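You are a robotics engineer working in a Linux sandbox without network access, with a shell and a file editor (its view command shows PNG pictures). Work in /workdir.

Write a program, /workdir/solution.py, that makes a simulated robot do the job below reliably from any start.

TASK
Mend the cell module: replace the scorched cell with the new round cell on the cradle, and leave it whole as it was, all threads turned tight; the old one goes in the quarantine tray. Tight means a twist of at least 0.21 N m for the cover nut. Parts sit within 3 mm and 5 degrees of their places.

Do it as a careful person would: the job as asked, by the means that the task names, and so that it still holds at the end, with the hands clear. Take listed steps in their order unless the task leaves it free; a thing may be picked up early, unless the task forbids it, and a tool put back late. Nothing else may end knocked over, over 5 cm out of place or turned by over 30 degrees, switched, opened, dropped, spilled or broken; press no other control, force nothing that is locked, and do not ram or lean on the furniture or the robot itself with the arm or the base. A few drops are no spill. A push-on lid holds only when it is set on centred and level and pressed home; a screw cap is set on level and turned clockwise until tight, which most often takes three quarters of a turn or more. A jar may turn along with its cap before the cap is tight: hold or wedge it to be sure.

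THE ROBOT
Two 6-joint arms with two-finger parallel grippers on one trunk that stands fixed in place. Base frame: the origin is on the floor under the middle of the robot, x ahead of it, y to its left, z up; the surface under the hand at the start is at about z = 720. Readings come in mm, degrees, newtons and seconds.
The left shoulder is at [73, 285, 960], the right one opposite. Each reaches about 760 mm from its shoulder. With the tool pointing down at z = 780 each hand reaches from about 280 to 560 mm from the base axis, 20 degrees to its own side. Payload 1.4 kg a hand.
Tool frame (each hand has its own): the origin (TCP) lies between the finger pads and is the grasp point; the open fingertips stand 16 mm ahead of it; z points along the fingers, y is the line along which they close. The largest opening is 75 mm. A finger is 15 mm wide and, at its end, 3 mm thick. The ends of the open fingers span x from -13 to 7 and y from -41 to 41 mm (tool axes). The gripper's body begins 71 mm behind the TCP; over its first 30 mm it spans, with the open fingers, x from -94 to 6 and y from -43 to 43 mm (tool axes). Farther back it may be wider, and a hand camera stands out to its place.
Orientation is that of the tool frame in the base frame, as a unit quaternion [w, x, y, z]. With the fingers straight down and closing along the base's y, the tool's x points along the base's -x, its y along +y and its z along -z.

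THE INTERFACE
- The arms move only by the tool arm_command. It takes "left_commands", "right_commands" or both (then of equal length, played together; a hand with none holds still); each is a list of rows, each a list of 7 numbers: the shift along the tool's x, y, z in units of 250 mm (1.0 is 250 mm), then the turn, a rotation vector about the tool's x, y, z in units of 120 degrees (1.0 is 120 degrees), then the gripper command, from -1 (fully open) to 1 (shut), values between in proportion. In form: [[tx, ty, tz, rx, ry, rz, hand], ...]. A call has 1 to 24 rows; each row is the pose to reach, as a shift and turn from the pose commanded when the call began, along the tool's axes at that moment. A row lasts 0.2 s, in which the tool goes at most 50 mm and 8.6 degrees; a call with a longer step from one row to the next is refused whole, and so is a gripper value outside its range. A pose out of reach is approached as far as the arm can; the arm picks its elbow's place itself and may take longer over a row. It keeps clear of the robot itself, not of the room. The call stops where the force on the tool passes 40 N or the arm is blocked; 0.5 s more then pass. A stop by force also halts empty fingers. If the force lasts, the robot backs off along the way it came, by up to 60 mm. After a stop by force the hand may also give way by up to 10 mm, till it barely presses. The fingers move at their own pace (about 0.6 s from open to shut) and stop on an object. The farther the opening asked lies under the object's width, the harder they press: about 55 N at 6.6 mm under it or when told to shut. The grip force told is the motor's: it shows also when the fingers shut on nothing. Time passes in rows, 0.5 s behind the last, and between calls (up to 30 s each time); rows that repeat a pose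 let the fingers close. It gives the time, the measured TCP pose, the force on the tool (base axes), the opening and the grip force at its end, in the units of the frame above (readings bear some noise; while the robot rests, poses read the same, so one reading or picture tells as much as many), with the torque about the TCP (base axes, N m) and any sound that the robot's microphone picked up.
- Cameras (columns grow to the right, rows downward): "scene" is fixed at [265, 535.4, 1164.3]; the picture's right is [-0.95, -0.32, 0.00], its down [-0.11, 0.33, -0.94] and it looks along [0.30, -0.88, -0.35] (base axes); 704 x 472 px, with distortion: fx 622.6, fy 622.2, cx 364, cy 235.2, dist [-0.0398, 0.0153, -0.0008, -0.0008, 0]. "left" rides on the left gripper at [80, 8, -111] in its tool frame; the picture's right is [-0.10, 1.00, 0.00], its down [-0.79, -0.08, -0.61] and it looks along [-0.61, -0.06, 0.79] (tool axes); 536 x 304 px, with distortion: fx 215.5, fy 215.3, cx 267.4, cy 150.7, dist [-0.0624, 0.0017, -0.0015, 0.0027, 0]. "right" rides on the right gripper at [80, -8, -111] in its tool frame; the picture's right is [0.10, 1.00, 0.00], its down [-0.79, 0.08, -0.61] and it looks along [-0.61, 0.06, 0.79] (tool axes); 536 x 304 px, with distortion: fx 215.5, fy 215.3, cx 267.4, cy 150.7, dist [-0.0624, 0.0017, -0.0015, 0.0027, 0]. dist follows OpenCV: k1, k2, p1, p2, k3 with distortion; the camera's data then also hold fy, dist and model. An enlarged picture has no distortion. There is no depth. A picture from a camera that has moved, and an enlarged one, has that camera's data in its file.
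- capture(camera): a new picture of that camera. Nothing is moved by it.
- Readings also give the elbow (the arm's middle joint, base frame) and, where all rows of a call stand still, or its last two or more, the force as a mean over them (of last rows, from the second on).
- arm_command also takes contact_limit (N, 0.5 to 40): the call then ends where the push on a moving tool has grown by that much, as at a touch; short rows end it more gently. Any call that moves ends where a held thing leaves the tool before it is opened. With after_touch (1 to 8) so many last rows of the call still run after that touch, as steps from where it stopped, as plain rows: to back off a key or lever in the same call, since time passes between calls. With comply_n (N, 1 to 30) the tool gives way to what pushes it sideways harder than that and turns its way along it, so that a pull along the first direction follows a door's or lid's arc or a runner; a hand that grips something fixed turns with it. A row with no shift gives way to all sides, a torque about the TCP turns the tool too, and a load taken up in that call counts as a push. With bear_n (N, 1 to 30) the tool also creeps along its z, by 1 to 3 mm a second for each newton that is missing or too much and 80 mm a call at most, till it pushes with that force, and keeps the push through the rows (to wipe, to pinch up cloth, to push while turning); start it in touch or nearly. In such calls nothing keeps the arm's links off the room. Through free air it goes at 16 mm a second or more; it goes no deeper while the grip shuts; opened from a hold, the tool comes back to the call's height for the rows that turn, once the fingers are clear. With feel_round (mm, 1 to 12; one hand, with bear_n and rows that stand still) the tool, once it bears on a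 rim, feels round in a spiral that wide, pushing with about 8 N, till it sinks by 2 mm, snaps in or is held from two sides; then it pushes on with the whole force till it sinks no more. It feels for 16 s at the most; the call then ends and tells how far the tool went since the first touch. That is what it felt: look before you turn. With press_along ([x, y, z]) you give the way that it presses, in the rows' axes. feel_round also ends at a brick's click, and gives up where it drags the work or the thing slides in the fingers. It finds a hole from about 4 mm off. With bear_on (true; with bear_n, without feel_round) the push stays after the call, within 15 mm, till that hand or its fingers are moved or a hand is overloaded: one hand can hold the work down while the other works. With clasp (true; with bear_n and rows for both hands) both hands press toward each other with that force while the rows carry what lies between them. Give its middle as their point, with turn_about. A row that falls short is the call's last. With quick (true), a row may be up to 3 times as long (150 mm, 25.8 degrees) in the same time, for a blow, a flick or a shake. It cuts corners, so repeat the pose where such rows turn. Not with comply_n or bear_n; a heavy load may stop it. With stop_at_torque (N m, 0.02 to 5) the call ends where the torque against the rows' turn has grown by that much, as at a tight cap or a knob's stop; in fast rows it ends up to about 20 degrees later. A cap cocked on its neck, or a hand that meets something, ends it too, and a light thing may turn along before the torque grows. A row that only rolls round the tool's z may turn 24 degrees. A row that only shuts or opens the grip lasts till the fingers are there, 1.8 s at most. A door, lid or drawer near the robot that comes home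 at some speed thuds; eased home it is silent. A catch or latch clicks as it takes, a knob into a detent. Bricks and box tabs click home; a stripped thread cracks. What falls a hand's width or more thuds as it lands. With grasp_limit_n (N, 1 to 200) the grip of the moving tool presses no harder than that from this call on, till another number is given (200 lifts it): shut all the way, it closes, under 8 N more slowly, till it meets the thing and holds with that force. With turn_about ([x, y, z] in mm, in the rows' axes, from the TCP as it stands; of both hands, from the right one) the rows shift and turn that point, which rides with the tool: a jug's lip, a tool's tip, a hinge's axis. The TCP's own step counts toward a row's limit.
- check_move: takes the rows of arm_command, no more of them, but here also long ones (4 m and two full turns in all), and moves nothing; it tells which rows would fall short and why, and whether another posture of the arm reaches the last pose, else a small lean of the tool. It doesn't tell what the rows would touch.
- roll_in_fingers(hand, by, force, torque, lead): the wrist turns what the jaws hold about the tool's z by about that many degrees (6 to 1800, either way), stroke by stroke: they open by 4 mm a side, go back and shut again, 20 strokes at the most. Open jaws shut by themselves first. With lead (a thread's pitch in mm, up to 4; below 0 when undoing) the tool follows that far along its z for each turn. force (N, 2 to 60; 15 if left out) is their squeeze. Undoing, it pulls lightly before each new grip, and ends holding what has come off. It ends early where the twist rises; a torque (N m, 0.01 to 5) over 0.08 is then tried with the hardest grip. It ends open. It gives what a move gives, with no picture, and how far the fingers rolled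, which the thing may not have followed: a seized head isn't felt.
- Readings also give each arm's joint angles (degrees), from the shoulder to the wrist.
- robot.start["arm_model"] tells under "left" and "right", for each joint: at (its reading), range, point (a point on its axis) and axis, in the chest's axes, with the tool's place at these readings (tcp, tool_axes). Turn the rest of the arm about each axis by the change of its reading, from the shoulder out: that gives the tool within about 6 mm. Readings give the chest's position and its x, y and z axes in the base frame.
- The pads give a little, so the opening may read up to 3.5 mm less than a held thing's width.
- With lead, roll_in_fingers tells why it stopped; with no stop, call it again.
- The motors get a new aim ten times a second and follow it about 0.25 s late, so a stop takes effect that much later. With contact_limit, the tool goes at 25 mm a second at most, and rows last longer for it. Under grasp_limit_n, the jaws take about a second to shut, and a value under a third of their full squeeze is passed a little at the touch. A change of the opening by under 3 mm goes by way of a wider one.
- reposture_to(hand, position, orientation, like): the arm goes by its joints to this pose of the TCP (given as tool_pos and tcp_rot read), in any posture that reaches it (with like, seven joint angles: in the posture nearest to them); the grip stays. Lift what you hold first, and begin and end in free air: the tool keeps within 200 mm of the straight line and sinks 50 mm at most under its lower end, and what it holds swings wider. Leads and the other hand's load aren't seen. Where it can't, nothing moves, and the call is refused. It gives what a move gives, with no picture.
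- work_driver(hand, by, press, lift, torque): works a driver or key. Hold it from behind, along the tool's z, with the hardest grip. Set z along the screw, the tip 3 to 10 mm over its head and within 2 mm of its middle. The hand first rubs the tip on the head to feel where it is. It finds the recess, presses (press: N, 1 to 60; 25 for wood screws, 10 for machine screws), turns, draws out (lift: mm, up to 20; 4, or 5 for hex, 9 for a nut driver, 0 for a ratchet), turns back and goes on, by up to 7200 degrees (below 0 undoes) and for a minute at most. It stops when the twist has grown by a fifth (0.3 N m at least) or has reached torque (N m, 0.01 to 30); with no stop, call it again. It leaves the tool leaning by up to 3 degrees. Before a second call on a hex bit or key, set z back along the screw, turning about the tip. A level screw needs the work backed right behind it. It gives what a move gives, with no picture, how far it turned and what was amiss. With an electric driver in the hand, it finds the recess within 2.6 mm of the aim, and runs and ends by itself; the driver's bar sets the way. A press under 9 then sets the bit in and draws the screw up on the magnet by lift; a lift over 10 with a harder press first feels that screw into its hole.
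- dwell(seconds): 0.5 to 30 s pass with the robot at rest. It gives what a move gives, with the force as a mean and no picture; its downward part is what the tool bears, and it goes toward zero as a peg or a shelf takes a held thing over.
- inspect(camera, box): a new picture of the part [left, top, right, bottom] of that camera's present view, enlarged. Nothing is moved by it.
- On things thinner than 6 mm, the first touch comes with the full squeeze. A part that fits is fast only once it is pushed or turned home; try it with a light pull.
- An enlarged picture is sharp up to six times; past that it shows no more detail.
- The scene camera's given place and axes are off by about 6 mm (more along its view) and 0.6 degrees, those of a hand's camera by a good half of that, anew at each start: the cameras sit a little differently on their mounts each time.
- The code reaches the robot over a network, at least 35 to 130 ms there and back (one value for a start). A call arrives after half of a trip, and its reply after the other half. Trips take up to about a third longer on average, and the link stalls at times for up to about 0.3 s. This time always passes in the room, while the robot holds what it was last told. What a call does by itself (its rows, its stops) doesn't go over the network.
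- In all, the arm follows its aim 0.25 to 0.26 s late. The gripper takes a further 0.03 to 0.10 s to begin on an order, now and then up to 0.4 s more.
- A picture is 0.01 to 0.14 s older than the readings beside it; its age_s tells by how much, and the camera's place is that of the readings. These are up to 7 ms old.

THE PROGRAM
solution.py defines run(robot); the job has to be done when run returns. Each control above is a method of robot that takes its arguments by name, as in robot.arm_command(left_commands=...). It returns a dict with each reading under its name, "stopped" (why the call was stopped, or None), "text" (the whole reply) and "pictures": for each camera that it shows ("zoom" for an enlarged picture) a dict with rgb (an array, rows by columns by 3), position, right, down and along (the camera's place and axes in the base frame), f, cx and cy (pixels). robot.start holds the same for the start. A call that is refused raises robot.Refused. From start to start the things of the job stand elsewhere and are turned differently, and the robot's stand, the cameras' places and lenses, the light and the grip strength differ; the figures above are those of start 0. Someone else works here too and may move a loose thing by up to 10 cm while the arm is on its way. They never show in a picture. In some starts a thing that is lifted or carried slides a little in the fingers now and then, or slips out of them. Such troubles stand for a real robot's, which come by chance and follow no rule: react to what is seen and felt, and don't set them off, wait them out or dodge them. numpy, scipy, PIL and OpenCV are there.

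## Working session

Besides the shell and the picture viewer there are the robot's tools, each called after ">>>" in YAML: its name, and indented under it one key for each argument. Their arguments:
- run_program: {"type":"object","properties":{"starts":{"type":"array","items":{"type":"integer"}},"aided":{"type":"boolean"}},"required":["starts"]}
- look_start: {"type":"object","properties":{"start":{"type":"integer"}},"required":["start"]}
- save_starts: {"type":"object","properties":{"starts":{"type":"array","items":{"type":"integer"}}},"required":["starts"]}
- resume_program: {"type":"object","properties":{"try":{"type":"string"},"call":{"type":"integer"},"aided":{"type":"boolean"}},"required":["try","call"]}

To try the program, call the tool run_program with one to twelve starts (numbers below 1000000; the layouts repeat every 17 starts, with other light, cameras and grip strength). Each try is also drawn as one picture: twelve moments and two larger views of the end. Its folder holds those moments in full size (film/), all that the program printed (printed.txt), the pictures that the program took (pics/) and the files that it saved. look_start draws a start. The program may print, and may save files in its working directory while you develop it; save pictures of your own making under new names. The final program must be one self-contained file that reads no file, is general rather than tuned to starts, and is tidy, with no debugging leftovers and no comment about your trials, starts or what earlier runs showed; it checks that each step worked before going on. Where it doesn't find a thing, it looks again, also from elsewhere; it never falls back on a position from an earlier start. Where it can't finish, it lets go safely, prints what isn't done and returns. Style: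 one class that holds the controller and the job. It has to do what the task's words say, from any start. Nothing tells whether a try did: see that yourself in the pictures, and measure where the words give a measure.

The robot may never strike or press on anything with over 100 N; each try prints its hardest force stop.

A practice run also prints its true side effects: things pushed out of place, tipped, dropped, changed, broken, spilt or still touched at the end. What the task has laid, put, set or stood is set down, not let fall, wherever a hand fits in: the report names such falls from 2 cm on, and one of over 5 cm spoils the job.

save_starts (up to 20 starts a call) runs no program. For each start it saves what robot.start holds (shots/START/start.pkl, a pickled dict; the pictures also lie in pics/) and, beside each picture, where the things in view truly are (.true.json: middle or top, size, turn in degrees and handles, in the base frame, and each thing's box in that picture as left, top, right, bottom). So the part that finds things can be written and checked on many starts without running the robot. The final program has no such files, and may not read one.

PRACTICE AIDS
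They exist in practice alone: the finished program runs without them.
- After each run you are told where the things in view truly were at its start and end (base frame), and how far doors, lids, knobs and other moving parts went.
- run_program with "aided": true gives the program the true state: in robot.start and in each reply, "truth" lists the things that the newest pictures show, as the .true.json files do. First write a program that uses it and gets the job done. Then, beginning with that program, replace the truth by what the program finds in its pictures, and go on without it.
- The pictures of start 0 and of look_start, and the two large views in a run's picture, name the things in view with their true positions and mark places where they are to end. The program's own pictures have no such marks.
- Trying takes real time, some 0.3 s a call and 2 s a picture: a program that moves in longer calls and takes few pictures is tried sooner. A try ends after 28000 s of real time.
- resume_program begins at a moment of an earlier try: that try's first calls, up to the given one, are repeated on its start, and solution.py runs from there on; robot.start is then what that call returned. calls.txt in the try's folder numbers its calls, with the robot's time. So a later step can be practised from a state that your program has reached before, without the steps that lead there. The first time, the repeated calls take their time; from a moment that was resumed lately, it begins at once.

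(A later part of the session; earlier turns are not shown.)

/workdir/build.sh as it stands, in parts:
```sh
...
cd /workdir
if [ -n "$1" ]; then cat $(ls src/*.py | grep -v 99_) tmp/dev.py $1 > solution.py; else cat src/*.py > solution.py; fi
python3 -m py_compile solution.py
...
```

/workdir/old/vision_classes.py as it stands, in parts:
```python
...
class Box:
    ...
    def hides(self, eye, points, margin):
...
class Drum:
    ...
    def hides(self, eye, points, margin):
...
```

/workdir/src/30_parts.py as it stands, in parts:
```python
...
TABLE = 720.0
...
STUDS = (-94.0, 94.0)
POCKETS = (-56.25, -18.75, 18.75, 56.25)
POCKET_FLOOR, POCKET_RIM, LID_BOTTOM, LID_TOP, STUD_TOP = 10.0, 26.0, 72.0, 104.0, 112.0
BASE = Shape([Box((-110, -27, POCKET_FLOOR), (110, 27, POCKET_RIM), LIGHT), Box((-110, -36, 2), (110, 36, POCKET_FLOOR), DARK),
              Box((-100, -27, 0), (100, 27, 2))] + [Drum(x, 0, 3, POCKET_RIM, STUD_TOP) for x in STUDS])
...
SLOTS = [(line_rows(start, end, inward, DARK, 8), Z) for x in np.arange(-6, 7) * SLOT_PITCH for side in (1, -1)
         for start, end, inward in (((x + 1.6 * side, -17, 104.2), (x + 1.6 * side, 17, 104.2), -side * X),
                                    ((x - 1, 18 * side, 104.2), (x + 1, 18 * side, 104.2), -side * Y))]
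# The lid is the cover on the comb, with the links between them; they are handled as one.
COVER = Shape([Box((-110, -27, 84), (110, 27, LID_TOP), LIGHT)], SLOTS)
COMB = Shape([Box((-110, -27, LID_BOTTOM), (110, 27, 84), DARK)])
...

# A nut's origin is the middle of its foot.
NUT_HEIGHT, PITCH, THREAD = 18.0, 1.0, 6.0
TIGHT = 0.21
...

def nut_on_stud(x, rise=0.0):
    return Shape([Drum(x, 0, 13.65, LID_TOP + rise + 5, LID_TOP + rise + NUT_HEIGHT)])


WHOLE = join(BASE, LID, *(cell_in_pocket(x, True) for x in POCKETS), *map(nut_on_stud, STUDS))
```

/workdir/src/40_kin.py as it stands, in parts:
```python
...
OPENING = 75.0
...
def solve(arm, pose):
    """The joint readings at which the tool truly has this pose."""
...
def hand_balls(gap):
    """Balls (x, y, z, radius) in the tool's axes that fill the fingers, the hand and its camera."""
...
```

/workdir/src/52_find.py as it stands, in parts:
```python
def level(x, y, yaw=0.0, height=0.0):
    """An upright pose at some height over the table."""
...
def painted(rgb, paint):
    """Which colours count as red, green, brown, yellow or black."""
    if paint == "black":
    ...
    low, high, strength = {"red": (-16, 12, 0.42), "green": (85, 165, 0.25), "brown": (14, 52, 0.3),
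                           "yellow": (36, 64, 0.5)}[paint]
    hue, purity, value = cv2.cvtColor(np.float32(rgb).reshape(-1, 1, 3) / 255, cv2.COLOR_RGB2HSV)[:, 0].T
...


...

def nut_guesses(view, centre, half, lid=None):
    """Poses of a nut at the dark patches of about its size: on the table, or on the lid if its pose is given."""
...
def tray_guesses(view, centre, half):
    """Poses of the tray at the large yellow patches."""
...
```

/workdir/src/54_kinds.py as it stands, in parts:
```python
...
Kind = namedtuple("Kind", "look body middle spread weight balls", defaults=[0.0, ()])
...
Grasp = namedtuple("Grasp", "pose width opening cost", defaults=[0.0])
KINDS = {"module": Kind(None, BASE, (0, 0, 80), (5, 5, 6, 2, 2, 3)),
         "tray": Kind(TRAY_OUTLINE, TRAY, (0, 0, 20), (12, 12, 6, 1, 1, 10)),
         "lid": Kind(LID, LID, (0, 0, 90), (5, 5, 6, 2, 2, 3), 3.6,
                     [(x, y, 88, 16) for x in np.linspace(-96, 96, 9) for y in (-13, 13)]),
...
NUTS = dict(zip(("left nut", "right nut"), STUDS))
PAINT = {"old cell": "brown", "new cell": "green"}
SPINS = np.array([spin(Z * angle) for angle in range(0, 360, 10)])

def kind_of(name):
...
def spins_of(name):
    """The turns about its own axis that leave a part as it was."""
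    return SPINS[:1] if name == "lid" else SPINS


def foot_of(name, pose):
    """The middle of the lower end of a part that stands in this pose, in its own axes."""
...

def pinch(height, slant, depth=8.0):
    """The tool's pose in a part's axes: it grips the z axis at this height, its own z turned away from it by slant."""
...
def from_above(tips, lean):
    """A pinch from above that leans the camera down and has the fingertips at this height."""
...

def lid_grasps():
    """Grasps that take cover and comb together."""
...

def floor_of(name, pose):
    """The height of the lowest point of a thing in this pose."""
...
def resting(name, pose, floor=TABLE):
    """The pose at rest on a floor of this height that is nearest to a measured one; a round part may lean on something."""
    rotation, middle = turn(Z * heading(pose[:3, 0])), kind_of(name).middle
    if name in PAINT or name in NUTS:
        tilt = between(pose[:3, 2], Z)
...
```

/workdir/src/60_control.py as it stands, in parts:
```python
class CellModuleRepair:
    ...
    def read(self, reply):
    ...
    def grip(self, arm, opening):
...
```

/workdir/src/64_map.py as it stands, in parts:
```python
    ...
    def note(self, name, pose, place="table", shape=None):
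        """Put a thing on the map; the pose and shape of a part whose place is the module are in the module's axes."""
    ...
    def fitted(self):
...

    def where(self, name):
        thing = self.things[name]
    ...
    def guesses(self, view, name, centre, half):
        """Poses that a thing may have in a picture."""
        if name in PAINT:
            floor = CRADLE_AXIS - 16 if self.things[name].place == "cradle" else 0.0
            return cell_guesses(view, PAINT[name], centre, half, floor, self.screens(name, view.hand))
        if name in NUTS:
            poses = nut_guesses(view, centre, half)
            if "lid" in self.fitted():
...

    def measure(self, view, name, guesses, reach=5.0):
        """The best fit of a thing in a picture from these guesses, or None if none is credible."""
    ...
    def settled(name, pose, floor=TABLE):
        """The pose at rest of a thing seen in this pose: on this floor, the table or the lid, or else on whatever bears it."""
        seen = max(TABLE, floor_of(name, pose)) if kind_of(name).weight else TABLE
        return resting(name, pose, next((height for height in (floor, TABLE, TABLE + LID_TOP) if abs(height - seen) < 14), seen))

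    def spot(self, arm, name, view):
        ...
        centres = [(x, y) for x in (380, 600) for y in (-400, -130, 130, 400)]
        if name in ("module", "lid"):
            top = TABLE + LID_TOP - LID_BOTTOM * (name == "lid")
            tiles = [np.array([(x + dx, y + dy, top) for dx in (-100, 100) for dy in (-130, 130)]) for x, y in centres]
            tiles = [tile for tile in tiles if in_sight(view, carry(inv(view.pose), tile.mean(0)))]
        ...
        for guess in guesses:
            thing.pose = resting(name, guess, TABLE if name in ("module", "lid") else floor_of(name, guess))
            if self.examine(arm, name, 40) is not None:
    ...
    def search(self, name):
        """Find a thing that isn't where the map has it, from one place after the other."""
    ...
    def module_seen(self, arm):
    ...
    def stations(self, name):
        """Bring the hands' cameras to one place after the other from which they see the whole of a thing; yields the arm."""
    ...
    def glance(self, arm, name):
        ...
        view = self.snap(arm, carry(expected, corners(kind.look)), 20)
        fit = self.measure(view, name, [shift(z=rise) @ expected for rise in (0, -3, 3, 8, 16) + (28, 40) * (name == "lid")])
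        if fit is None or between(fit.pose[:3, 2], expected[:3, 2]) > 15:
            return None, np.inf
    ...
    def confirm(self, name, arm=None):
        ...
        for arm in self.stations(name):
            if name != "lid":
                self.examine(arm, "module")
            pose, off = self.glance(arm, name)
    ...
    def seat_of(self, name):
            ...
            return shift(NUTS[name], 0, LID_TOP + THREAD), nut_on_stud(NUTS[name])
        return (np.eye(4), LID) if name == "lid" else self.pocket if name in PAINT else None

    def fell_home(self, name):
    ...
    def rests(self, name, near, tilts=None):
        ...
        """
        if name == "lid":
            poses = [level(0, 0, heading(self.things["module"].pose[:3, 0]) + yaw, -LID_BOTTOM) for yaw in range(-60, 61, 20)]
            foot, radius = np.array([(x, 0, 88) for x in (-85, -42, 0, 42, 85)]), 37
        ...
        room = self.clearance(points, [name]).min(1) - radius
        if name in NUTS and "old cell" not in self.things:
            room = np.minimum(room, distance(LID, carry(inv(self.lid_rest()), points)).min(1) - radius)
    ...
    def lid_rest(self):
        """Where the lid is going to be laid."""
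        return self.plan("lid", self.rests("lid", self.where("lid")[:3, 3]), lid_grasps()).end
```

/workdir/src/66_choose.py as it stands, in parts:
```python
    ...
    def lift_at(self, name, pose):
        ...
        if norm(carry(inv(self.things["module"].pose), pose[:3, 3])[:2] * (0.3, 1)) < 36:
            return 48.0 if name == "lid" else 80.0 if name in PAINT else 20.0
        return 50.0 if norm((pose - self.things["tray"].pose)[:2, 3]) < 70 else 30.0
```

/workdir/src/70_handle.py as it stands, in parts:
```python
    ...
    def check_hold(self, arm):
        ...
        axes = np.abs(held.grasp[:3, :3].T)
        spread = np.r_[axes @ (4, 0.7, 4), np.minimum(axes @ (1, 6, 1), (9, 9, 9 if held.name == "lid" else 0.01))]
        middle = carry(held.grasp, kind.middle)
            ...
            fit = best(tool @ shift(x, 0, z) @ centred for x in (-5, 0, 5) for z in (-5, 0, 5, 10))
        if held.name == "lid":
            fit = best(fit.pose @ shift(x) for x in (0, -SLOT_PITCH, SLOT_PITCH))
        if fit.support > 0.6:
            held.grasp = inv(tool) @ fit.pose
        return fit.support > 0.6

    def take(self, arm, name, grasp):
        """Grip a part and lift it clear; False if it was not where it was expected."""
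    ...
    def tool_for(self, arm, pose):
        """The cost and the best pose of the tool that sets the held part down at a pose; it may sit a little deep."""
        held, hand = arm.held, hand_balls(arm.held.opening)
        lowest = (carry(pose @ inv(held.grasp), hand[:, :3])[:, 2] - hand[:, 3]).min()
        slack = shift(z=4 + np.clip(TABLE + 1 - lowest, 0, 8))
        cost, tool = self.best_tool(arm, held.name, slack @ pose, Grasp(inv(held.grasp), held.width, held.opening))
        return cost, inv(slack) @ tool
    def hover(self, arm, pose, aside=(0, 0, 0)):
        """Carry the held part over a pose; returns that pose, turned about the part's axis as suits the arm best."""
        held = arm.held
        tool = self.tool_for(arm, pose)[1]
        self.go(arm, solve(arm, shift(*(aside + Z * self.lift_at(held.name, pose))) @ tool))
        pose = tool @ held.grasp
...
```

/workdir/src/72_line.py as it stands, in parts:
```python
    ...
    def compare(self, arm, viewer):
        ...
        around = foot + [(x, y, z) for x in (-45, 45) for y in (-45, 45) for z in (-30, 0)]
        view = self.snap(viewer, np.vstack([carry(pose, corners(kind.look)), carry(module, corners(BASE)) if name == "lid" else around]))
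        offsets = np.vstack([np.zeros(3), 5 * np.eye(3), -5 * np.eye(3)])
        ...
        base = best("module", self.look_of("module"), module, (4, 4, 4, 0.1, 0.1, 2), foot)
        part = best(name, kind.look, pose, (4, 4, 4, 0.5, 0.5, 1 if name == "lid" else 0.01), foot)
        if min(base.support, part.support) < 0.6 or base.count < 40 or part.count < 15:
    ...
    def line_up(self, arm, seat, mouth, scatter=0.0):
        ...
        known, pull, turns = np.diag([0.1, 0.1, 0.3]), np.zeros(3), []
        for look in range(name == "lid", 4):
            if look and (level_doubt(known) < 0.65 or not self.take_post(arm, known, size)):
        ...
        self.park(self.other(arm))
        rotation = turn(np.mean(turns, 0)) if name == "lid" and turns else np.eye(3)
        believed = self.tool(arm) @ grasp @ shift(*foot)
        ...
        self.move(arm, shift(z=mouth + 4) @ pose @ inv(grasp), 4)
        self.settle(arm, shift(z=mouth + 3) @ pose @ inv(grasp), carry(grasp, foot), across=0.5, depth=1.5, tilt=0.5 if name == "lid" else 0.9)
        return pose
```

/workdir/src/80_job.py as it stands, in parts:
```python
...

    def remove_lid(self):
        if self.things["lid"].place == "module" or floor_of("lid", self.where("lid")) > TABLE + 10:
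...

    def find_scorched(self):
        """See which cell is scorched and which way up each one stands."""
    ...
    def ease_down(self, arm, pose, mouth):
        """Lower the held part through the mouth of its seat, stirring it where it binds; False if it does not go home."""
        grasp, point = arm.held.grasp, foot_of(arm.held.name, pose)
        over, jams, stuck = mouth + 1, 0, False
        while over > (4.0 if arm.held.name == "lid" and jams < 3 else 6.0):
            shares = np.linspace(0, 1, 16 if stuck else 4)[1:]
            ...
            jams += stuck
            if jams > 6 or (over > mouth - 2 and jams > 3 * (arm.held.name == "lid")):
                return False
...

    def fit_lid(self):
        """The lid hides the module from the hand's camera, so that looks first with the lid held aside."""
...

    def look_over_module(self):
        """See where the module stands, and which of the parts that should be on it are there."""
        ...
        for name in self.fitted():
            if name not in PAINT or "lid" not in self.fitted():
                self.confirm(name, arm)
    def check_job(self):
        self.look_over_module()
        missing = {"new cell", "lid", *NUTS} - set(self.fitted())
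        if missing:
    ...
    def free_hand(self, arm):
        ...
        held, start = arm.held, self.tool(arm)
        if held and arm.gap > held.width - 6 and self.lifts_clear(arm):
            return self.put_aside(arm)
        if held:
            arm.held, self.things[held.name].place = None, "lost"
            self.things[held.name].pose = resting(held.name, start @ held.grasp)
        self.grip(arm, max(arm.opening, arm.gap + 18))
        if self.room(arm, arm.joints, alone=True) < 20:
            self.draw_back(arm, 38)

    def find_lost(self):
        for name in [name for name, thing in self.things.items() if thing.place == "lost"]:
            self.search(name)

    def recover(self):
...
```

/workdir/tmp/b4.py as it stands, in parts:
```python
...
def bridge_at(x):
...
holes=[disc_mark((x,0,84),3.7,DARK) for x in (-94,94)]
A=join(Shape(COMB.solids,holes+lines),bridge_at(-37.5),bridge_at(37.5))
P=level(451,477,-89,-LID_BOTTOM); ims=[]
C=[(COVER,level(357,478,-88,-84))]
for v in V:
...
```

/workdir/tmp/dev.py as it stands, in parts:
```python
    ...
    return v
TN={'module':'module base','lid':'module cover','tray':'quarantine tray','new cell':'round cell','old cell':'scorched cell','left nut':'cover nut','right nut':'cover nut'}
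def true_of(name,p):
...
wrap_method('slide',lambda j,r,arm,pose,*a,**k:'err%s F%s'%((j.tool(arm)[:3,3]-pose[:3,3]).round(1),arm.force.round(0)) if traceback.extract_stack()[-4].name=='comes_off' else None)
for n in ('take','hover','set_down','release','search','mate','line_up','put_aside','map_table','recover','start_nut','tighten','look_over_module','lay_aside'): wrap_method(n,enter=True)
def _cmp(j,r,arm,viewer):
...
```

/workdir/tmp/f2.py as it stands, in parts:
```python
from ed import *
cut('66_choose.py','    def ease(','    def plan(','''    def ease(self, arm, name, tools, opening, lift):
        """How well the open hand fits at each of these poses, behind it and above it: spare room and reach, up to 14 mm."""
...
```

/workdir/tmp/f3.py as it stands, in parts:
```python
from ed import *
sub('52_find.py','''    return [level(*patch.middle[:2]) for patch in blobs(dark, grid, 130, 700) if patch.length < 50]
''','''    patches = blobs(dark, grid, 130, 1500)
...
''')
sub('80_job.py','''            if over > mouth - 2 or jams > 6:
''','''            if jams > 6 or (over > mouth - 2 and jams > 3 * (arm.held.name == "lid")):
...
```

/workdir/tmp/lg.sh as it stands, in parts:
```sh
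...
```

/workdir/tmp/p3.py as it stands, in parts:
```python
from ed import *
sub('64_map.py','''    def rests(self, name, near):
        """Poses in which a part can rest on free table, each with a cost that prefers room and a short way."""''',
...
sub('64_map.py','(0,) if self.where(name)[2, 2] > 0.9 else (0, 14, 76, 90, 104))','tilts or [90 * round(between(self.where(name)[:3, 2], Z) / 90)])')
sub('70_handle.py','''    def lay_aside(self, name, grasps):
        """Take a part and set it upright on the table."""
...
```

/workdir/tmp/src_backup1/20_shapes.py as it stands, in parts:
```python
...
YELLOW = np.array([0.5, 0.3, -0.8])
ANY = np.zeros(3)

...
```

View /workdir/tmp/m.png

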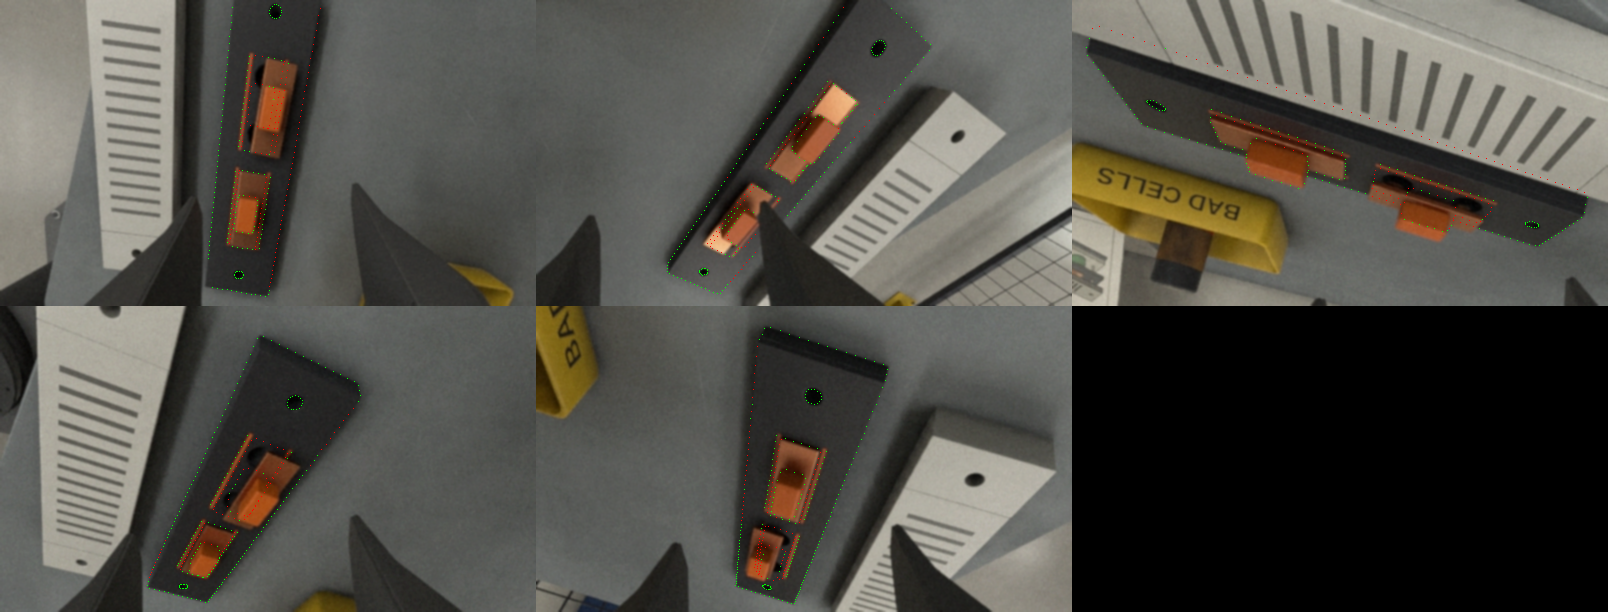

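```bash
cd /workdir; python3 - <<'E'
s=open('tmp/b4.py').read()
s=s.replace("A=join(Shape(COMB.solids,holes+lines),bridge_at(-37.5),bridge_at(37.5))","A=Shape([COMB.solids[0]._replace(colour=ANY)]+[b._replace(colour=None) for x in(-37.5,37.5) for b in bridge_at(x).solids],holes+lines)").replace("C=[(COVER,level(357,478,-88,-84))]","C=[(COVER,level(370,478,-88,-84))]")
open('tmp/b4.py','w').write(s)
E
python3 tmp/b4.py; sed -n 1,200p src/75_nuts.py | grep -n "lid\|LID" | cut -c1-150; sed -n '1,/def slide/p' src/62_plan.py
```

```text
all0 0.89 179 [453.9 474.2 646.4] -89.0
view0 0.89 139 [454.5 474.2 646.7] -89.0
all1 0.82 163 [449.9 475.5 646.8] -89.3
view1 0.81 144 [450.5 475.2 646.9] -89.1
all2 0.93 124 [453.  477.8 647.7] -88.9
view2 0.87 60 [451.1 477.7 648.6] -88.4
all3 0.83 195 [451.9 471.7 646.2] -89.1
view3 0.93 182 [450.8 471.6 646.4] -89.1
all4 0.87 204 [451.3 477.1 647.6] -89.0
view4 0.86 166 [451.2 477.8 647.6] -89.0
15:        foot, choices = carry(self.things["module"].pose, (NUTS[name], 0, LID_TOP)), []
24:        rise = self.things[name].pose[2, 3] - LID_TOP if name in self.fitted() else THREAD
28:        """See where the stud leaves the lid, and set the ends of the strokes and the last heading that is far from stretched."""
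29:        work.foot = carry(self.module_seen(work.arm), (NUTS[work.name], 0, LID_TOP))
61:            self.things[work.name].pose[2, 3] = LID_TOP + work.rise
95:            return self.tool(arm)[2, 3] - (work.foot if seen is None else carry(seen, (NUTS[work.name], 0, LID_TOP)))[2]
149:            work.foot = self.line_up(arm, seat, STUD_TOP - LID_TOP - THREAD, 0.4 * attempt * (attempt > 1))[:3, 3] - Z * THREAD
155:                return self.note(work.name, shift(NUTS[work.name], 0, LID_TOP + work.rise), "module", nut_on_stud(NUTS[work.name]))
159:        """Run a nut down till it is about to bear: tightened alone, it would lever the lid up.
163:        if name not in self.fitted() or self.things[name].pose[2, 3] >= LID_TOP + THREAD:

    # ------------------------------------------------------------ paths

    def balls(self, arm, joints, gap=None):
        """Centres and radii of balls that fill the arm and its hand: as that is now, or empty and open by gap."""
        joints = np.nan_to_num(joints + joint_errors(arm, joints))
        hand = hand_balls(arm.opening if gap is None else gap)
        if arm.held and gap is None:
            load = np.array(kind_of(arm.held.name).balls)
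            hand = np.vstack([hand, np.c_[carry(arm.held.grasp, load[:, :3]), load[:, 3]]])
        centres, radii = arm_balls(arm, joints)
        return np.concatenate([carry(forward(arm, joints), hand[:, :3]), centres], -2), np.r_[hand[:, 3], radii]

    def clearance(self, points, ignore=()):
        """Distance of points from the things on the map; beyond 120 mm it is only rough."""
        free = distance(TRUNK, points)
        for shape, pose in self.obstacles(ignore):
            local, ends = carry(inv(pose), points), corners(shape)
            away = distance(Shape([Box(ends.min(0), ends.max(0))]), local)
            away[away < 120] = distance(shape, local[away < 120])
            free = np.minimum(free, away)
        return free

    def room(self, arm, joints, ignore=(), gap=None, alone=False):
        """The least distance from the arm to anything else, for each set of joint readings."""
        centres, radii = self.balls(arm, joints, gap)
        free = np.minimum(centres[..., 2] - TABLE, self.clearance(centres, ignore))
        if not alone:
            theirs, sizes = self.balls(self.other(arm), self.other(arm).joints)
            for centre, size in zip(theirs[sizes > 10], sizes[sizes > 10]):
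                free = np.minimum(free, np.linalg.norm(centres - centre, axis=-1) - size - 25)
        return (free - radii).min(-1)

    def other(self, arm):
        return self.arms[arm is self.arms[0]]

    def stepped(self, arm, corners, pace):
        """A path through these sets of joint readings in even steps of about so many millimetres."""
        path = [corners[0]]
        for first, second in zip(corners, corners[1:]):
            count = int(np.ceil(self.travel_length(arm, first, second) / pace - 1e-6))
            path += list(np.linspace(first, second, count + 1)[1:])

    @staticmethod
    def travel_length(arm, first, second):
        poses = forward(arm, np.linspace(first, second, 4))
        return sum(max(length, 5.5 * angle) for length, angle in map(apart, poses, poses[1:]))

    def route(self, arm, goal):
        """Corners of a free way from the present joint readings to the goal, or None; from tight ends it leads away."""
        start, lift = arm.joints, np.array([0, -1.0, 0.2, 0.6, 0, 0])
        ends = self.room(arm, np.array([start, goal]))
        if ends[1] < -20 or leeway(goal) < -4:
            return None

        def escapes(joints):
            found = inverse(arm, np.array([shift(z=up) @ forward(arm, joints) @ shift(z=-back)
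                                           for up, back in ((45, 0), (0, 45), (110, 0), (60, 60))]))
            return [joints + lift * degrees for degrees in (0, 6, 14, 30)] + list(found[leeway(found) > 0])

        def free(corners, margin, growth):
            path = self.stepped(arm, corners, 10.0)
            gone = np.arange(len(path)) * growth
            needed = np.minimum(margin, np.minimum(ends[0] - 1 + gone, ends[1] - 1 + gone[::-1]))
            return leeway(path).min() > min(0, leeway(start), leeway(goal)) - 0.5 and (self.room(arm, path) > needed).all()

        ways = sorted(([start, first, second, goal] for first in escapes(start) for second in escapes(goal)),
                      key=lambda way: np.linalg.norm(np.diff(way, axis=0), axis=1).sum())
        for spread in np.linspace(3, 25, 60):
            first, second = (end + lift * self.random.uniform(0, 30) + self.random.normal(0, spread, 6) for end in (start, goal))
            ways.append([start, first, second, goal])
        return next((way for limits in ((20, 1.5), (12, 0.3)) for way in ways if free(way, *limits)), None)

    def travel(self, arm, goal, pace=36.0):
        """Go to these joint readings round the things, speeding up and slowing down gently."""
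        corners = self.route(arm, goal)
        if corners is None:
            raise Trouble(f"no free way for the {arm.name} arm")
        fine = self.stepped(arm, corners, 2.0)
        gone, marks = 0.0, []
        while gone < len(fine) - 1:
            gone += min(pace / 2, 3 + 0.6 * gone, 1.5 + 0.4 * (len(fine) - 1 - gone))
            marks.append(min(int(gone), len(fine) - 1))
        if not self.follow(arm, fine[marks + [-1]], free=True):
            raise Trouble(f"the {arm.name} arm met something on its way")
        if (np.abs(goal - arm.joints) > (1.8, 3, 3.5, 2.8, 1.8, 1.8)).any() and self.room(arm, arm.joints) > 10:
            self.anchor(arm)
            self.follow(arm, [goal])

    def slide(self, arm, pose, pace=8.0, **options):
```

```bash
cd /workdir; cat > tmp/p1.py <<'E'
import sys; sys.path.insert(0,'tmp')
from ed import *
sub('20_shapes.py','ANY = np.zeros(3)','COPPER = np.array([0.7, 0.0, -0.7])\nANY = np.zeros(3)')
sub('30_parts.py','LID_BOTTOM, LID_TOP, STUD_TOP = 10.0, 26.0, 72.0, 104.0','LID_BOTTOM, COMB_TOP, LID_TOP, STUD_TOP = 10.0, 26.0, 72.0, 84.0, 104.0')
cut('30_parts.py','# The lid is the cover','\n# A nut\'s origin','''COVER = Shape([Box((-110, -27, COMB_TOP), (110, 27, LID_TOP), LIGHT)], SLOTS)
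COMB = Shape([Box((-110, -27, LID_BOTTOM), (110, 27, COMB_TOP), ANY)],
             [disc_mark((x, 0, COMB_TOP), 3.7, DARK) for x in STUDS]
             + [(line_rows((7 * end, 13 * side, COMB_TOP), (69 * end, 13 * side, COMB_TOP), -side * Y, COPPER), Z)
                for end in (1, -1) for side in (1, -1)])
# The lid is the cover on the comb, with the two bridges between them; they are handled as one unless they come apart.
LID = join(COVER, Shape([COMB.solids[0]._replace(colour=DARK)]))
BRIDGES = {"left bridge": -37.5, "right bridge": 37.5}
BRIDGE_PINS = np.array([(-18.75, 0, 80.5), (18.75, 0, 80.5)])
''')
sub('30_parts.py','''def nut_on_stud(''','''def bridge_at(x, colours=(COPPER, ANY)):
    """A bridge in the comb: its plate, its handle and its pins."""
    return Shape([Box((x - 30, -10.3, 84.7), (x + 30, 10.3, 87.7), colours[0]),
                  Box((x - 12.5, -6.8, 87.7), (x + 12.5, 6.8, 99.5), colours[1]),
                  *(Drum(x + along, 0, 6, foot, 84.7) for along, _, foot in BRIDGE_PINS)])


def nut_on_stud(''')
sub('30_parts.py','WHOLE = join','LOADED_COMB = join(COMB, *(bridge_at(x, (None, None)) for x in BRIDGES.values()))\nWHOLE = join')
cut('54_kinds.py','KINDS = {','         "tray"','''LID_BALLS = [(x, y, 88, 16) for x in np.linspace(-96, 96, 9) for y in (-13, 13)]
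KINDS = {"module": Kind(None, BASE, (0, 0, 80), (5, 5, 6, 2, 2, 3)),
''')
cut('54_kinds.py','         "lid": Kind','         "nut"','''         "lid": Kind(LID, LID, (0, 0, 90), (5, 5, 6, 2, 2, 3), 3.6, LID_BALLS),
         "comb": Kind(LOADED_COMB, LOADED_COMB, (0, 0, 80), (5, 5, 6, 2, 2, 3), 1.8, LID_BALLS),
         "cover": Kind(COVER, COVER, (0, 0, 94), (5, 5, 6, 2, 2, 3), 1.8,
                       [(x, y, 94, 10) for x in np.linspace(-100, 100, 11) for y in (-18, 18)]),
         "bridge": Kind(bridge_at(0), bridge_at(0), (0, 0, 90), (3, 3, 3, 1, 2, 5), 0.3, [(x, 0, 90, 10) for x in (-20, 0, 20)]),
''')
sub('54_kinds.py','SPINS = np','''ROUND = (*NUTS, *PAINT)
# The parts that go over the studs, and what each of them hides.
PLATES = {"lid": (*PAINT,), "comb": (*PAINT,), "cover": ("comb", *BRIDGES)}
SPINS = np''')
sub('54_kinds.py','return SPINS[:1] if name == "lid" else SPINS','return SPINS if name in ROUND else SPINS[:1]')
cut('54_kinds.py','def foot_of','def pinch','''def underside(name):
    return corners(kind_of(name).body)[:, 2].min()


def foot_of(name, pose):
    """The middle of the lower end of a part that stands in this pose, in its own axes."""
    return Z * underside(name) * np.sign(pose[2, 2])


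''')
cut('54_kinds.py','def lid_grasps','def floor_of','''def flat_grasps(name):
    """Grasps across a plate, which take all of the lid, or on the handle of a bridge."""
    tips, width, opening = (90.5, 13.6, 30.0) if name in BRIDGES else (underside(name) + 2.5 + (name == "cover"), 54.0, OPENING)
    return [Grasp(spin(Z * half) @ from_above(tips, lean), width, opening, abs(lean) / 4)
            for half in (0, 180) for lean in range(-15, 31, 5)]


def lowest_point(tool, gap):
    """The height of the lowest point of the hand."""
    balls = hand_balls(gap)
    return (carry(tool, balls[:, :3])[:, 2] - balls[:, 3]).min()


''')
sub('54_kinds.py','if name in PAINT or name in NUTS:','if name in ROUND:')
sub('52_find.py','red, green, brown, yellow or black','red, green, brown, yellow, copper or black')
sub('52_find.py','"yellow": (36, 64, 0.5)}','"yellow": (36, 64, 0.5), "copper": (10, 36, 0.35)}')
sub('52_find.py','def nut_guesses(','''def bridge_guesses(view, centre, half, rise):
    """Poses of a bridge at the copper patches of about its size; rise is the height of its origin over the table."""
    rgb, shown, grid = plan_view(view, TABLE + rise + 90, centre, half)
    copper = cv2.morphologyEx(np.uint8(painted(rgb, "copper") & shown), cv2.MORPH_OPEN, np.ones((5, 5), np.uint8))
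    return [level(*patch.middle[:2], heading(patch.way), rise) for patch in blobs(copper, grid, 500, 2600) if patch.length > 40]


def nut_guesses(''')
# map
sub('64_map.py','''    def where(self''','''    def top(self):
        """The name of the part that closes the module."""
        return "lid" if "lid" in self.things else "cover"

    def part_lid(self):
        """From now on, handle cover and comb one by one."""
        lid = self.things.pop("lid")
        self.note("comb", lid.pose)
        self.note("cover", lid.pose, lid.place)

    def where(self''')
cut('64_map.py','        if name in NUTS:\n            poses = nut_g','    def measure','''        module, closed = self.things["module"].pose, self.top() in self.fitted()
        if name in NUTS:
            poses = nut_guesses(view, centre, half) + (nut_guesses(view, module[:2, 3], 130, module) if closed else [])
            return [pose for pose in poses if self.clearance(pose[None, :3, 3] + 20 * Z, [name]) > 10]
        if name == "tray":
            return tray_guesses(view, centre, half)
        if name in BRIDGES:
            poses = bridge_guesses(view, module[:2, 3], 120, 3.5) + bridge_guesses(view, centre, half, -underside(name))
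        elif name == "comb":
            poses = [pose @ shift(x) for pose in bridge_guesses(view, centre, half, -LID_BOTTOM) for x in BRIDGES.values()]
        elif name == "module" and not closed:
            poses = []
        else:
            poses = lid_guesses(view, TABLE + LID_TOP - underside(name), centre, min(half, 300))
        return [pose if pose[:3, 0] @ self.where(name)[:3, 0] > 0 else pose @ spin(Z * 180) for pose in poses]

''')
cut('64_map.py','        if name in NUTS:\n            twins','        if name in PAINT:\n            module','''        for twin in (NUTS if name in NUTS else BRIDGES if name in BRIDGES else ()):
            if twin != name and self.things[twin].place != "lost":
                fits = [fit for fit in fits if norm((self.where(twin) - fit.pose)[:3, 3]) > 22]
''')
sub('64_map.py','''        return resting(name, pose, next(''','''        if name == "cover":
            floor = TABLE + (COMB_TOP - LID_BOTTOM) * (seen > TABLE + 6)
        return resting(name, pose, next(''')
sub('64_map.py','''        if name in ("module", "lid"):
            top = TABLE + LID_TOP - LID_BOTTOM * (name == "lid")
''','''        slotted = name in ("module", "lid", "cover")
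        if slotted:
            top = TABLE + LID_TOP - underside(name)
''')
sub('64_map.py','TABLE if name in ("module", "lid") else','TABLE if slotted else')
sub('64_map.py','''        fit = self.measure(view, name, [shift(z=rise) @ expected for rise in (0, -3, 3, 8, 16) + (28, 40) * (name == "lid")])
''','''        guesses = [shift(z=rise) @ expected for rise in (0, -3, 3, 8, 16) + (28, 40) * (name in PLATES)]
        if name in BRIDGES:
            guesses += self.guesses(view, name, expected[:2, 3], 60)
        fit = self.measure(view, name, guesses)
''')
sub('64_map.py','if name != "lid":\n','if name not in PLATES:\n')
sub('64_map.py','''        return (np.eye(4), LID) if name == "lid" else self.pocket if name in PAINT else None
''','''        if name in BRIDGES:
            return shift(BRIDGES[name]), bridge_at(BRIDGES[name])
        if name in PLATES:
            return np.eye(4), COMB if name == "comb" else kind_of(name).look
        return self.pocket if name in PAINT else None
''')
sub('64_map.py','''        if name == "lid":
            poses = [level(0, 0, heading(self.things["module"].pose[:3, 0]) + yaw, -LID_BOTTOM)''','''        if name not in ROUND:
            poses = [level(0, 0, heading(self.things["module"].pose[:3, 0]) + yaw, -underside(name))''')
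sub('64_map.py','if name in NUTS and "old cell" not in self.things:','if name in NUTS and "lid" in self.fitted() and "old cell" not in self.things:')
sub('64_map.py','lid_grasps()','flat_grasps("lid")')
sub('66_choose.py','48.0 if name == "lid"','48.0 if name in PLATES')
# handling
sub('70_handle.py','(9, 9, 9 if held.name == "lid" else 0.01)','(9, 9, 0.01 if held.name in ROUND else 9)')
sub('70_handle.py','''        if held.name == "lid":
''','''        if held.name == self.top():
''')
sub('70_handle.py','''        return fit.support > 0.6

    def take''','''        if held.name == "lid" and lowest_point(inv(held.grasp), held.width) > COMB_TOP - 3.5:
            self.part_lid()
            held.name = "cover"
            raise Trouble("the lid has slid so far that the fingers have lost its comb")
        return fit.support > 0.6

    def take''')
sub('70_handle.py','''        held, hand = arm.held, hand_balls(arm.held.opening)
        lowest = (carry(pose @ inv(held.grasp), hand[:, :3])[:, 2] - hand[:, 3]).min()
        slack = shift(z=4 + np.clip(TABLE + 1 - lowest, 0, 8))
''','''        held = arm.held
        slack = shift(z=4 + np.clip(TABLE + 1 - lowest_point(pose @ inv(held.grasp), held.opening), 0, 8))
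''')
sub('72_line.py','if name == "lid" else around','if name in PLATES else around')
sub('72_line.py','1 if name == "lid" else 0.01','0.01 if name in ROUND else 1')
sub('72_line.py','range(name == "lid", 4)','range(name in PLATES, 4)')
sub('72_line.py','if name == "lid" and turns','if name not in ROUND and turns')
sub('72_line.py','0.5 if name == "lid" else 0.9','0.5 if name in PLATES else 0.9')
cut('80_job.py','    def remove_lid','    def find_scorched','''    def uncover(self):
        """Lay the cover aside if it lies on the comb."""
        cover = self.things["cover"]
        if floor_of("cover", self.where("cover")) > TABLE + 6:
            if "comb" not in self.fitted():
                self.note("comb", cover.pose, cover.place)
            self.lay_aside("cover", flat_grasps("cover"))

    def remove_lid(self):
        name = "lid" if "lid" in self.things else "comb"
        if name == "comb":
            self.uncover()
        if floor_of(name, self.where(name)) > TABLE + 10:
            self.lay_aside(name, flat_grasps(name))

''')
sub('80_job.py','''        grasp, point = arm.held.grasp, foot_of(arm.held.name, pose)
''','''        grasp, point, plate = arm.held.grasp, foot_of(arm.held.name, pose), arm.held.name in PLATES
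''')
sub('80_job.py','4.0 if arm.held.name == "lid" and','4.0 if plate and')
sub('80_job.py','3 * (arm.held.name == "lid")','3 * plate')
cut('80_job.py','    def fit_lid','    def look_over_module','''    def fit_flat(self, name):
        """Put a plate or a bridge on. A plate hides the module from the hand's camera, so that looks with it held aside."""
        if name not in self.fitted():
            seat, plate = self.seat_of(name)[0], name in PLATES
            arm, pose = self.fetch(name, lambda: [(self.things["module"].pose @ seat, 0.0)], flat_grasps(name))
            self.hover(arm, pose, plate * 110 * pose[:3, 1] * np.sign(pose[:3, 1] @ (arm.root - pose[:3, 3])) + 6 * Z)
            self.module_seen(arm)
            self.mate(arm, seat, (STUD_TOP if plate else COMB_TOP) - underside(name))
            self.leave_fitted(arm)

    def check_bridge(self, name):
        """See from several places whether both pins of a bridge are in their holes; if not, put the map right."""
        known, pull, pose = 0.05 * np.eye(3), np.zeros((3, 2)), None
        for arm in self.stations("comb"):
            expected = self.module_seen(arm) @ self.things[name].pose
            seen = self.glance(arm, name)[0]
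            if seen is not None:
                pose, pins = seen, carry(seen, BRIDGE_PINS)
                weight = sight_weight(pins[0] - self.things["module"].view.pose[:3, 3], 55)
                known, pull = known + weight, pull + weight @ (pins - carry(expected, BRIDGE_PINS)).T
        if pose is None:
            self.note(name, self.where(name), "lost")
            self.search(name)
        elif np.linalg.norm(np.linalg.solve(known, pull), axis=0).max() > 3:
            self.note(name, self.settled(name, pose))

    def fit_bridges(self):
        """Set right the bridges that have jumped out of their holes."""
        for name, x in BRIDGES.items():
            if name not in self.things:
                self.note(name, shift(x), "module", bridge_at(x))
        for name in BRIDGES:
            for _ in range(4):
                self.fit_flat(name)
                self.check_bridge(name)
                if name in self.fitted():
                    break
            else:
                raise Trouble(f"the {name} does not go home")

    def fit_lid(self):
        if "lid" not in self.things:
            self.uncover()
            self.fit_flat("comb")
            self.fit_bridges()
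        self.fit_flat(self.top())

''')
sub('80_job.py','''if name not in PAINT or "lid" not in self.fitted():''','''if not any(name in PLATES.get(over, ()) for over in self.fitted()):''')
sub('80_job.py','''{"new cell", "lid", *NUTS} - set(self.fitted())''','''{"new cell", self.top(), *NUTS} - set(self.fitted())''')
cut('80_job.py','        if held and arm.gap > held.width - 6 and','    def find_lost','''        if held and arm.gap > held.width - 6 and self.lifts_clear(arm):
            self.put_aside(arm)
        else:
            if held:
                arm.held = None
                self.note(held.name, resting(held.name, start @ held.grasp), "lost")
            self.grip(arm, max(arm.opening, arm.gap + 18))
            if self.room(arm, arm.joints, alone=True) < 20:
                self.draw_back(arm, 38)
        if held and held.name == "lid":
            self.part_lid()

''')
# dev
sub('tmp/dev.py',"TN={'module'","TN={'comb':'cell comb','cover':'module cover','left bridge':'contact bridge','right bridge':'contact bridge','module'")
sub('tmp/dev.py',"'lay_aside'):","'lay_aside','check_bridge','part_lid'):")
E
python3 tmp/p1.py; grep -n "foot_of\|lid_grasps" src/*.py | cut -c1-140; cat tmp/e4.py; cat build.sh
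```

```text
src/54_kinds.py:40:def foot_of(name, pose):
src/72_line.py:11:        weights = sight_weight(eyes - carry(pose, foot_of(name, pose)), size)
src/72_line.py:27:        foot = carry(pose, foot_of(name, pose))
src/72_line.py:46:        foot, size = foot_of(name, seat), 27.0 if name in NUTS else 55.0
src/80_job.py:68:        grasp, point, plate = arm.held.grasp, foot_of(arm.held.name, pose), arm.held.name in PLATES
def run(robot):
    FAULTS.extend([('hold','lid',32),('hold','old cell',32),('line_up','new cell',10),('line_up','lid',0)])
    robot.dwell(seconds=0.5)
    stages(robot,'/workdir/runs/042_start34/s3.pkl',7)
#!/bin/bash
# ./build.sh [experiment file]: with an argument adds dev helpers
cd /workdir
if [ -n "$1" ]; then cat $(ls src/*.py | grep -v 99_) tmp/dev.py $1 > solution.py; else cat src/*.py > solution.py; fi
python3 -m py_compile solution.py
python3 tmp/smoke.py
```

```bash
cd /workdir; cat > tmp/e5.py <<'E'
def run(robot):
    stages(robot,'/workdir/runs/051_start56/s7.pkl',7)
E
./build.sh tmp/e5.py
```

```text
smoke ok at arm_command
```

>>> resume_program:
  try: "051_start56"
  call: 320
  aided: true

```text
start 56: the program ran to its end; ended at 804 s after 61 calls; force stops 0; side effects: none; picture: runs/052_start56/film.png
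truly, at the start (base frame, mm): module base middle [491.0, -27.0, 776.0], turned -94.0 degrees; round cell middle [495.0, 30.0, 765.0], turned -94.0 degrees; round cell middle [490.0, -45.0, 765.0], turned -94.0 degrees; round cell middle [487.0, -83.0, 765.0], turned -94.0 degrees; round cell middle [393.0, -298.0, 741.0], turned -5.0 degrees; cell comb middle [491.0, -26.0, 798.0], turned -94.0 degrees; module cover middle [491.0, -26.0, 814.0], turned -94.0 degrees; cover nut middle [498.0, 67.0, 833.0], turned -94.0 degrees; cover nut middle [485.0, -120.0, 833.0], turned -94.0 degrees; scorched cell middle [492.0, -8.0, 765.0], turned -94.0 degrees; bin top [475.0, 205.0, 724.0], turned -90.0 degrees; cradle middle [393.0, -298.0, 726.0], turned -95.0 degrees; quarantine tray middle [475.0, 205.0, 737.0], turned -90.0 degrees; leaflet middle [708.0, -162.0, 853.0], turned -94.0 degrees
truly, at the end (base frame, mm): module base middle [491.0, -26.0, 776.0], turned -94.0 degrees; round cell middle [494.0, 30.0, 765.0], turned -94.0 degrees; round cell middle [490.0, -45.0, 765.0], turned -94.0 degrees; round cell middle [487.0, -82.0, 765.0], turned -94.0 degrees; round cell middle [493.0, -8.0, 765.0], turned 106.0 degrees; cell comb middle [438.0, -21.0, 738.0], turned -94.0 degrees; contact bridge middle [312.0, 69.0, 729.0], turned -140.0 degrees; contact bridge middle [232.0, -1.0, 729.0], turned -109.0 degrees; module cover middle [444.0, -426.0, 730.0], turned -134.0 degrees; cover nut middle [318.0, 174.0, 729.0], turned 148.0 degrees; cover nut middle [544.0, -450.0, 729.0], turned 50.0 degrees; scorched cell middle [477.0, 205.0, 759.0], turned 39.0 degrees; bin top [475.0, 205.0, 724.0], turned -90.0 degrees; quarantine tray middle [475.0, 205.0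, 737.0], turned -90.0 degrees; leaflet middle [708.0, -162.0, 853.0], turned -94.0 degrees; cradle middle [394.0, -298.0, 726.0], turned -95.0 degrees
Trouble with putting the lid back: the lid has slid so far that the fingers have lost its comb
Trouble with putting the lid back: the right hand was stopped: stopped in row 18 (right hand): the held thing left the tool; the commanded pose is now the measured one
Trouble with putting the lid back: the fingers missed the comb
FAILED stage 7 from call 320 at 381
```

```bash
cd /workdir; W=200 tmp/lg.sh 052_start56 320 400; cd runs/052_start56; ls *.jpg | tr '\n' ' '
```

```text
320 718s ===== 7 putting the lid back
320 718s plan lid [1] [20] = plan R G(-160 w54) <496.1 -24.3 720 h-93.4 > final True legs 1 (0)
320 718s take> R lid G(-160 w54)
323 723s examine R lid = <350.4 -22.4 646.8 h-93.3 z(0.01 -0.01)> [1.00 245] T[347 -26 742] y-94 t0
324 724s settle R = True err[0.8 -0.8 0.3] [-0.2 -0. -0.4] (0)
325 726s settle R = True err[-0.9 -0.1 -0.9] [-0.2 0.3 -0.1] (0)
326 727s close R lid G(-160 w54) gap 53.7 58
330 731s part_lid>
330 731s PRINT Trouble with putting the lid back: the lid has slid so far that the fingers have lost its comb
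330 731s recover>
331 732s anchor L
333 734s anchor R
334 736s put_aside> R
334 736s hover> R <450 -425 636 h-133.4 >
337 743s check_hold R = True [0.93 203] mid[2.1 0.2 12.2] ax[-0.35 -0.01 -0.94] gap 53.7 model[448.4 -426.1 761.7] T[440 -428 763] y-134 t0
337 743s hover = <450 -425 636 h-133.4 > (3)
337 743s set_down> R <450 -425 636 h-133.4 >
338 745s settle R = True err[-0.8 0.6 2.5] [0. 0.3 -0. ] (0)
341 749s lower R = -1.9 err[1.1 -1.6 -1.9] F[-2.8 1.3 5.6] (3)
341 749s release> R
346 755s examine R cover = <451.3 -426.1 634.3 h-133.4 > [1.00 241] T[444 -426 730] y-134 t0
346 755s look_over_module>
348 759s examine R module = <495.2 -25.3 720.5 h-93.2 z(0.01 0.00)> [0.89 559] T[491 -26 776] y-94 t0
349 759s glance R new cell = (<497.6 -5.3 765.4 h86.8 z(0.01 0.01)> 1.5) [0.97 92] T[493 -8 765] y106 t180
349 759s confirm new cell R module<496.9 -6.5 765 h86.8 >
349 759s plan comb [1] [20] = plan R G(-160 w54) <495.8 -25.2 720 h-93.2 > final True legs 1 (0)
349 759s take> R comb G(-160 w54)
352 764s examine R comb = <351 -18.9 646.4 h-93.7 z(0.01 -0.00)> [0.97 187] T[347 -27 726] y-94 t0
353 766s settle R = True err[-0.6 -0.8 0.7] [-0.1 0.2 0.1] (0)
354 768s settle R = True err[0.1 -0. -0.2] [-0.3 0.2 0.1] (0)
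355 769s close R comb G(-160 w54) gap 53.7 58
359 773s check_hold R = True [0.99 168] mid[1.9 -0.5 14.3] ax[-0.32 0.02 -0.95] gap 53.7 model[351.8 -22.4 751.9] T[346 -27 750] y-94 t1
359 773s take = True (10)
359 773s hover> R <495.8 -25.2 720 h-93.2 > [-109.83 6.1 6. ]
361 776s check_hold R = True [0.99 170] mid[2.2 0.2 14.3] ax[-0.32 0.01 -0.95] gap 53.7 model[383.4 -19.7 849.5] T[378 -23 848] y-93 t1
361 776s hover = <495.8 -25.2 720 h-93.2 > (2)
362 776s examine R module = <495.1 -22.6 720.3 h-93.7 z(0.01 -0.01)> [0.96 452] T[491 -26 776] y-94 t0
362 776s mate> R <0 0 0 h0 > 40
362 776s line_up> R <0 0 0 h0 > 40 0
363 780s STOPPED stopped in row 18 (right hand): the held thing left the tool; the commanded pose is now the measured one
363 780s TEXT stopped in row 18 (right hand): the held thing left the tool; the commanded pose is now the measured one
363 780s PRINT Trouble with putting the lid back: the right hand was stopped: stopped in row 18 (right hand): the held thing left the tool; the commanded pose is now the measured one
363 780s recover>
364 781s anchor L
366 782s anchor R
367 784s search> comb
369 787s glance R comb = (<496 -10.7 699.6 h-94.1 z(-0.01 -0.08)> 21.5) [0.65 69] T[438 -21 738] y-94 t29
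369 787s confirm comb table<495.4 -17.3 690.2 h-94.1 > (2)
369 787s look_over_module>
371 790s examine R module = <499.5 -23.6 719.6 h-93.3 z(-0.04 -0.00)> [0.89 425] T[491 -26 776] y-94 t0
372 790s glance R new cell = (<497.4 -5.9 765.9 h86.7 z(-0.00 0.01)> 1.2) [0.99 84] T[493 -8 765] y106 t180
372 790s confirm new cell R module<497 -5.3 765 h86.7 >
372 790s plan comb [1] [20] = plan R G(-160 w54) <496 -24 720 h-93.3 > final True legs 1 (0)
372 790s take> R comb G(-160 w54)
375 795s examine R comb = <493.4 8.8 682.7 h-93.3 z(0.01 -0.01)> [0.79 95] T[438 -21 738] y-94 t29
375 795s take = False (3)
375 795s plan comb [1] [20] = plan R G(-160 w54) <496 -24 720 h-93.3 > final True legs 1 (0)
375 795s take> R comb G(-160 w54)
378 798s examine R comb = <493.4 12.3 682.2 h-93.2 z(0.01 -0.01)> [0.78 87] T[438 -21 738] y-94 t29
379 801s settle R = True err[1.4 -0. 1.4] [0. -0.5 -0.1] (0)
380 803s settle R = True err[0. -1. -0.9] [-0.3 0.2 -0.1] (0)
381 804s PRINT Trouble with putting the lid back: the fingers missed the comb
381 804s PRINT FAILED stage 7 from call 320 at 381
v323_lid.jpg v337_held.jpg v346_cover.jpg v348_module.jpg v349_place.jpg v352_comb.jpg v359_held.jpg v361_held.jpg v362_module.jpg v369_place.jpg v371_module.jpg v372_place.jpg v375_comb.jpg v378_comb.jpg 
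```

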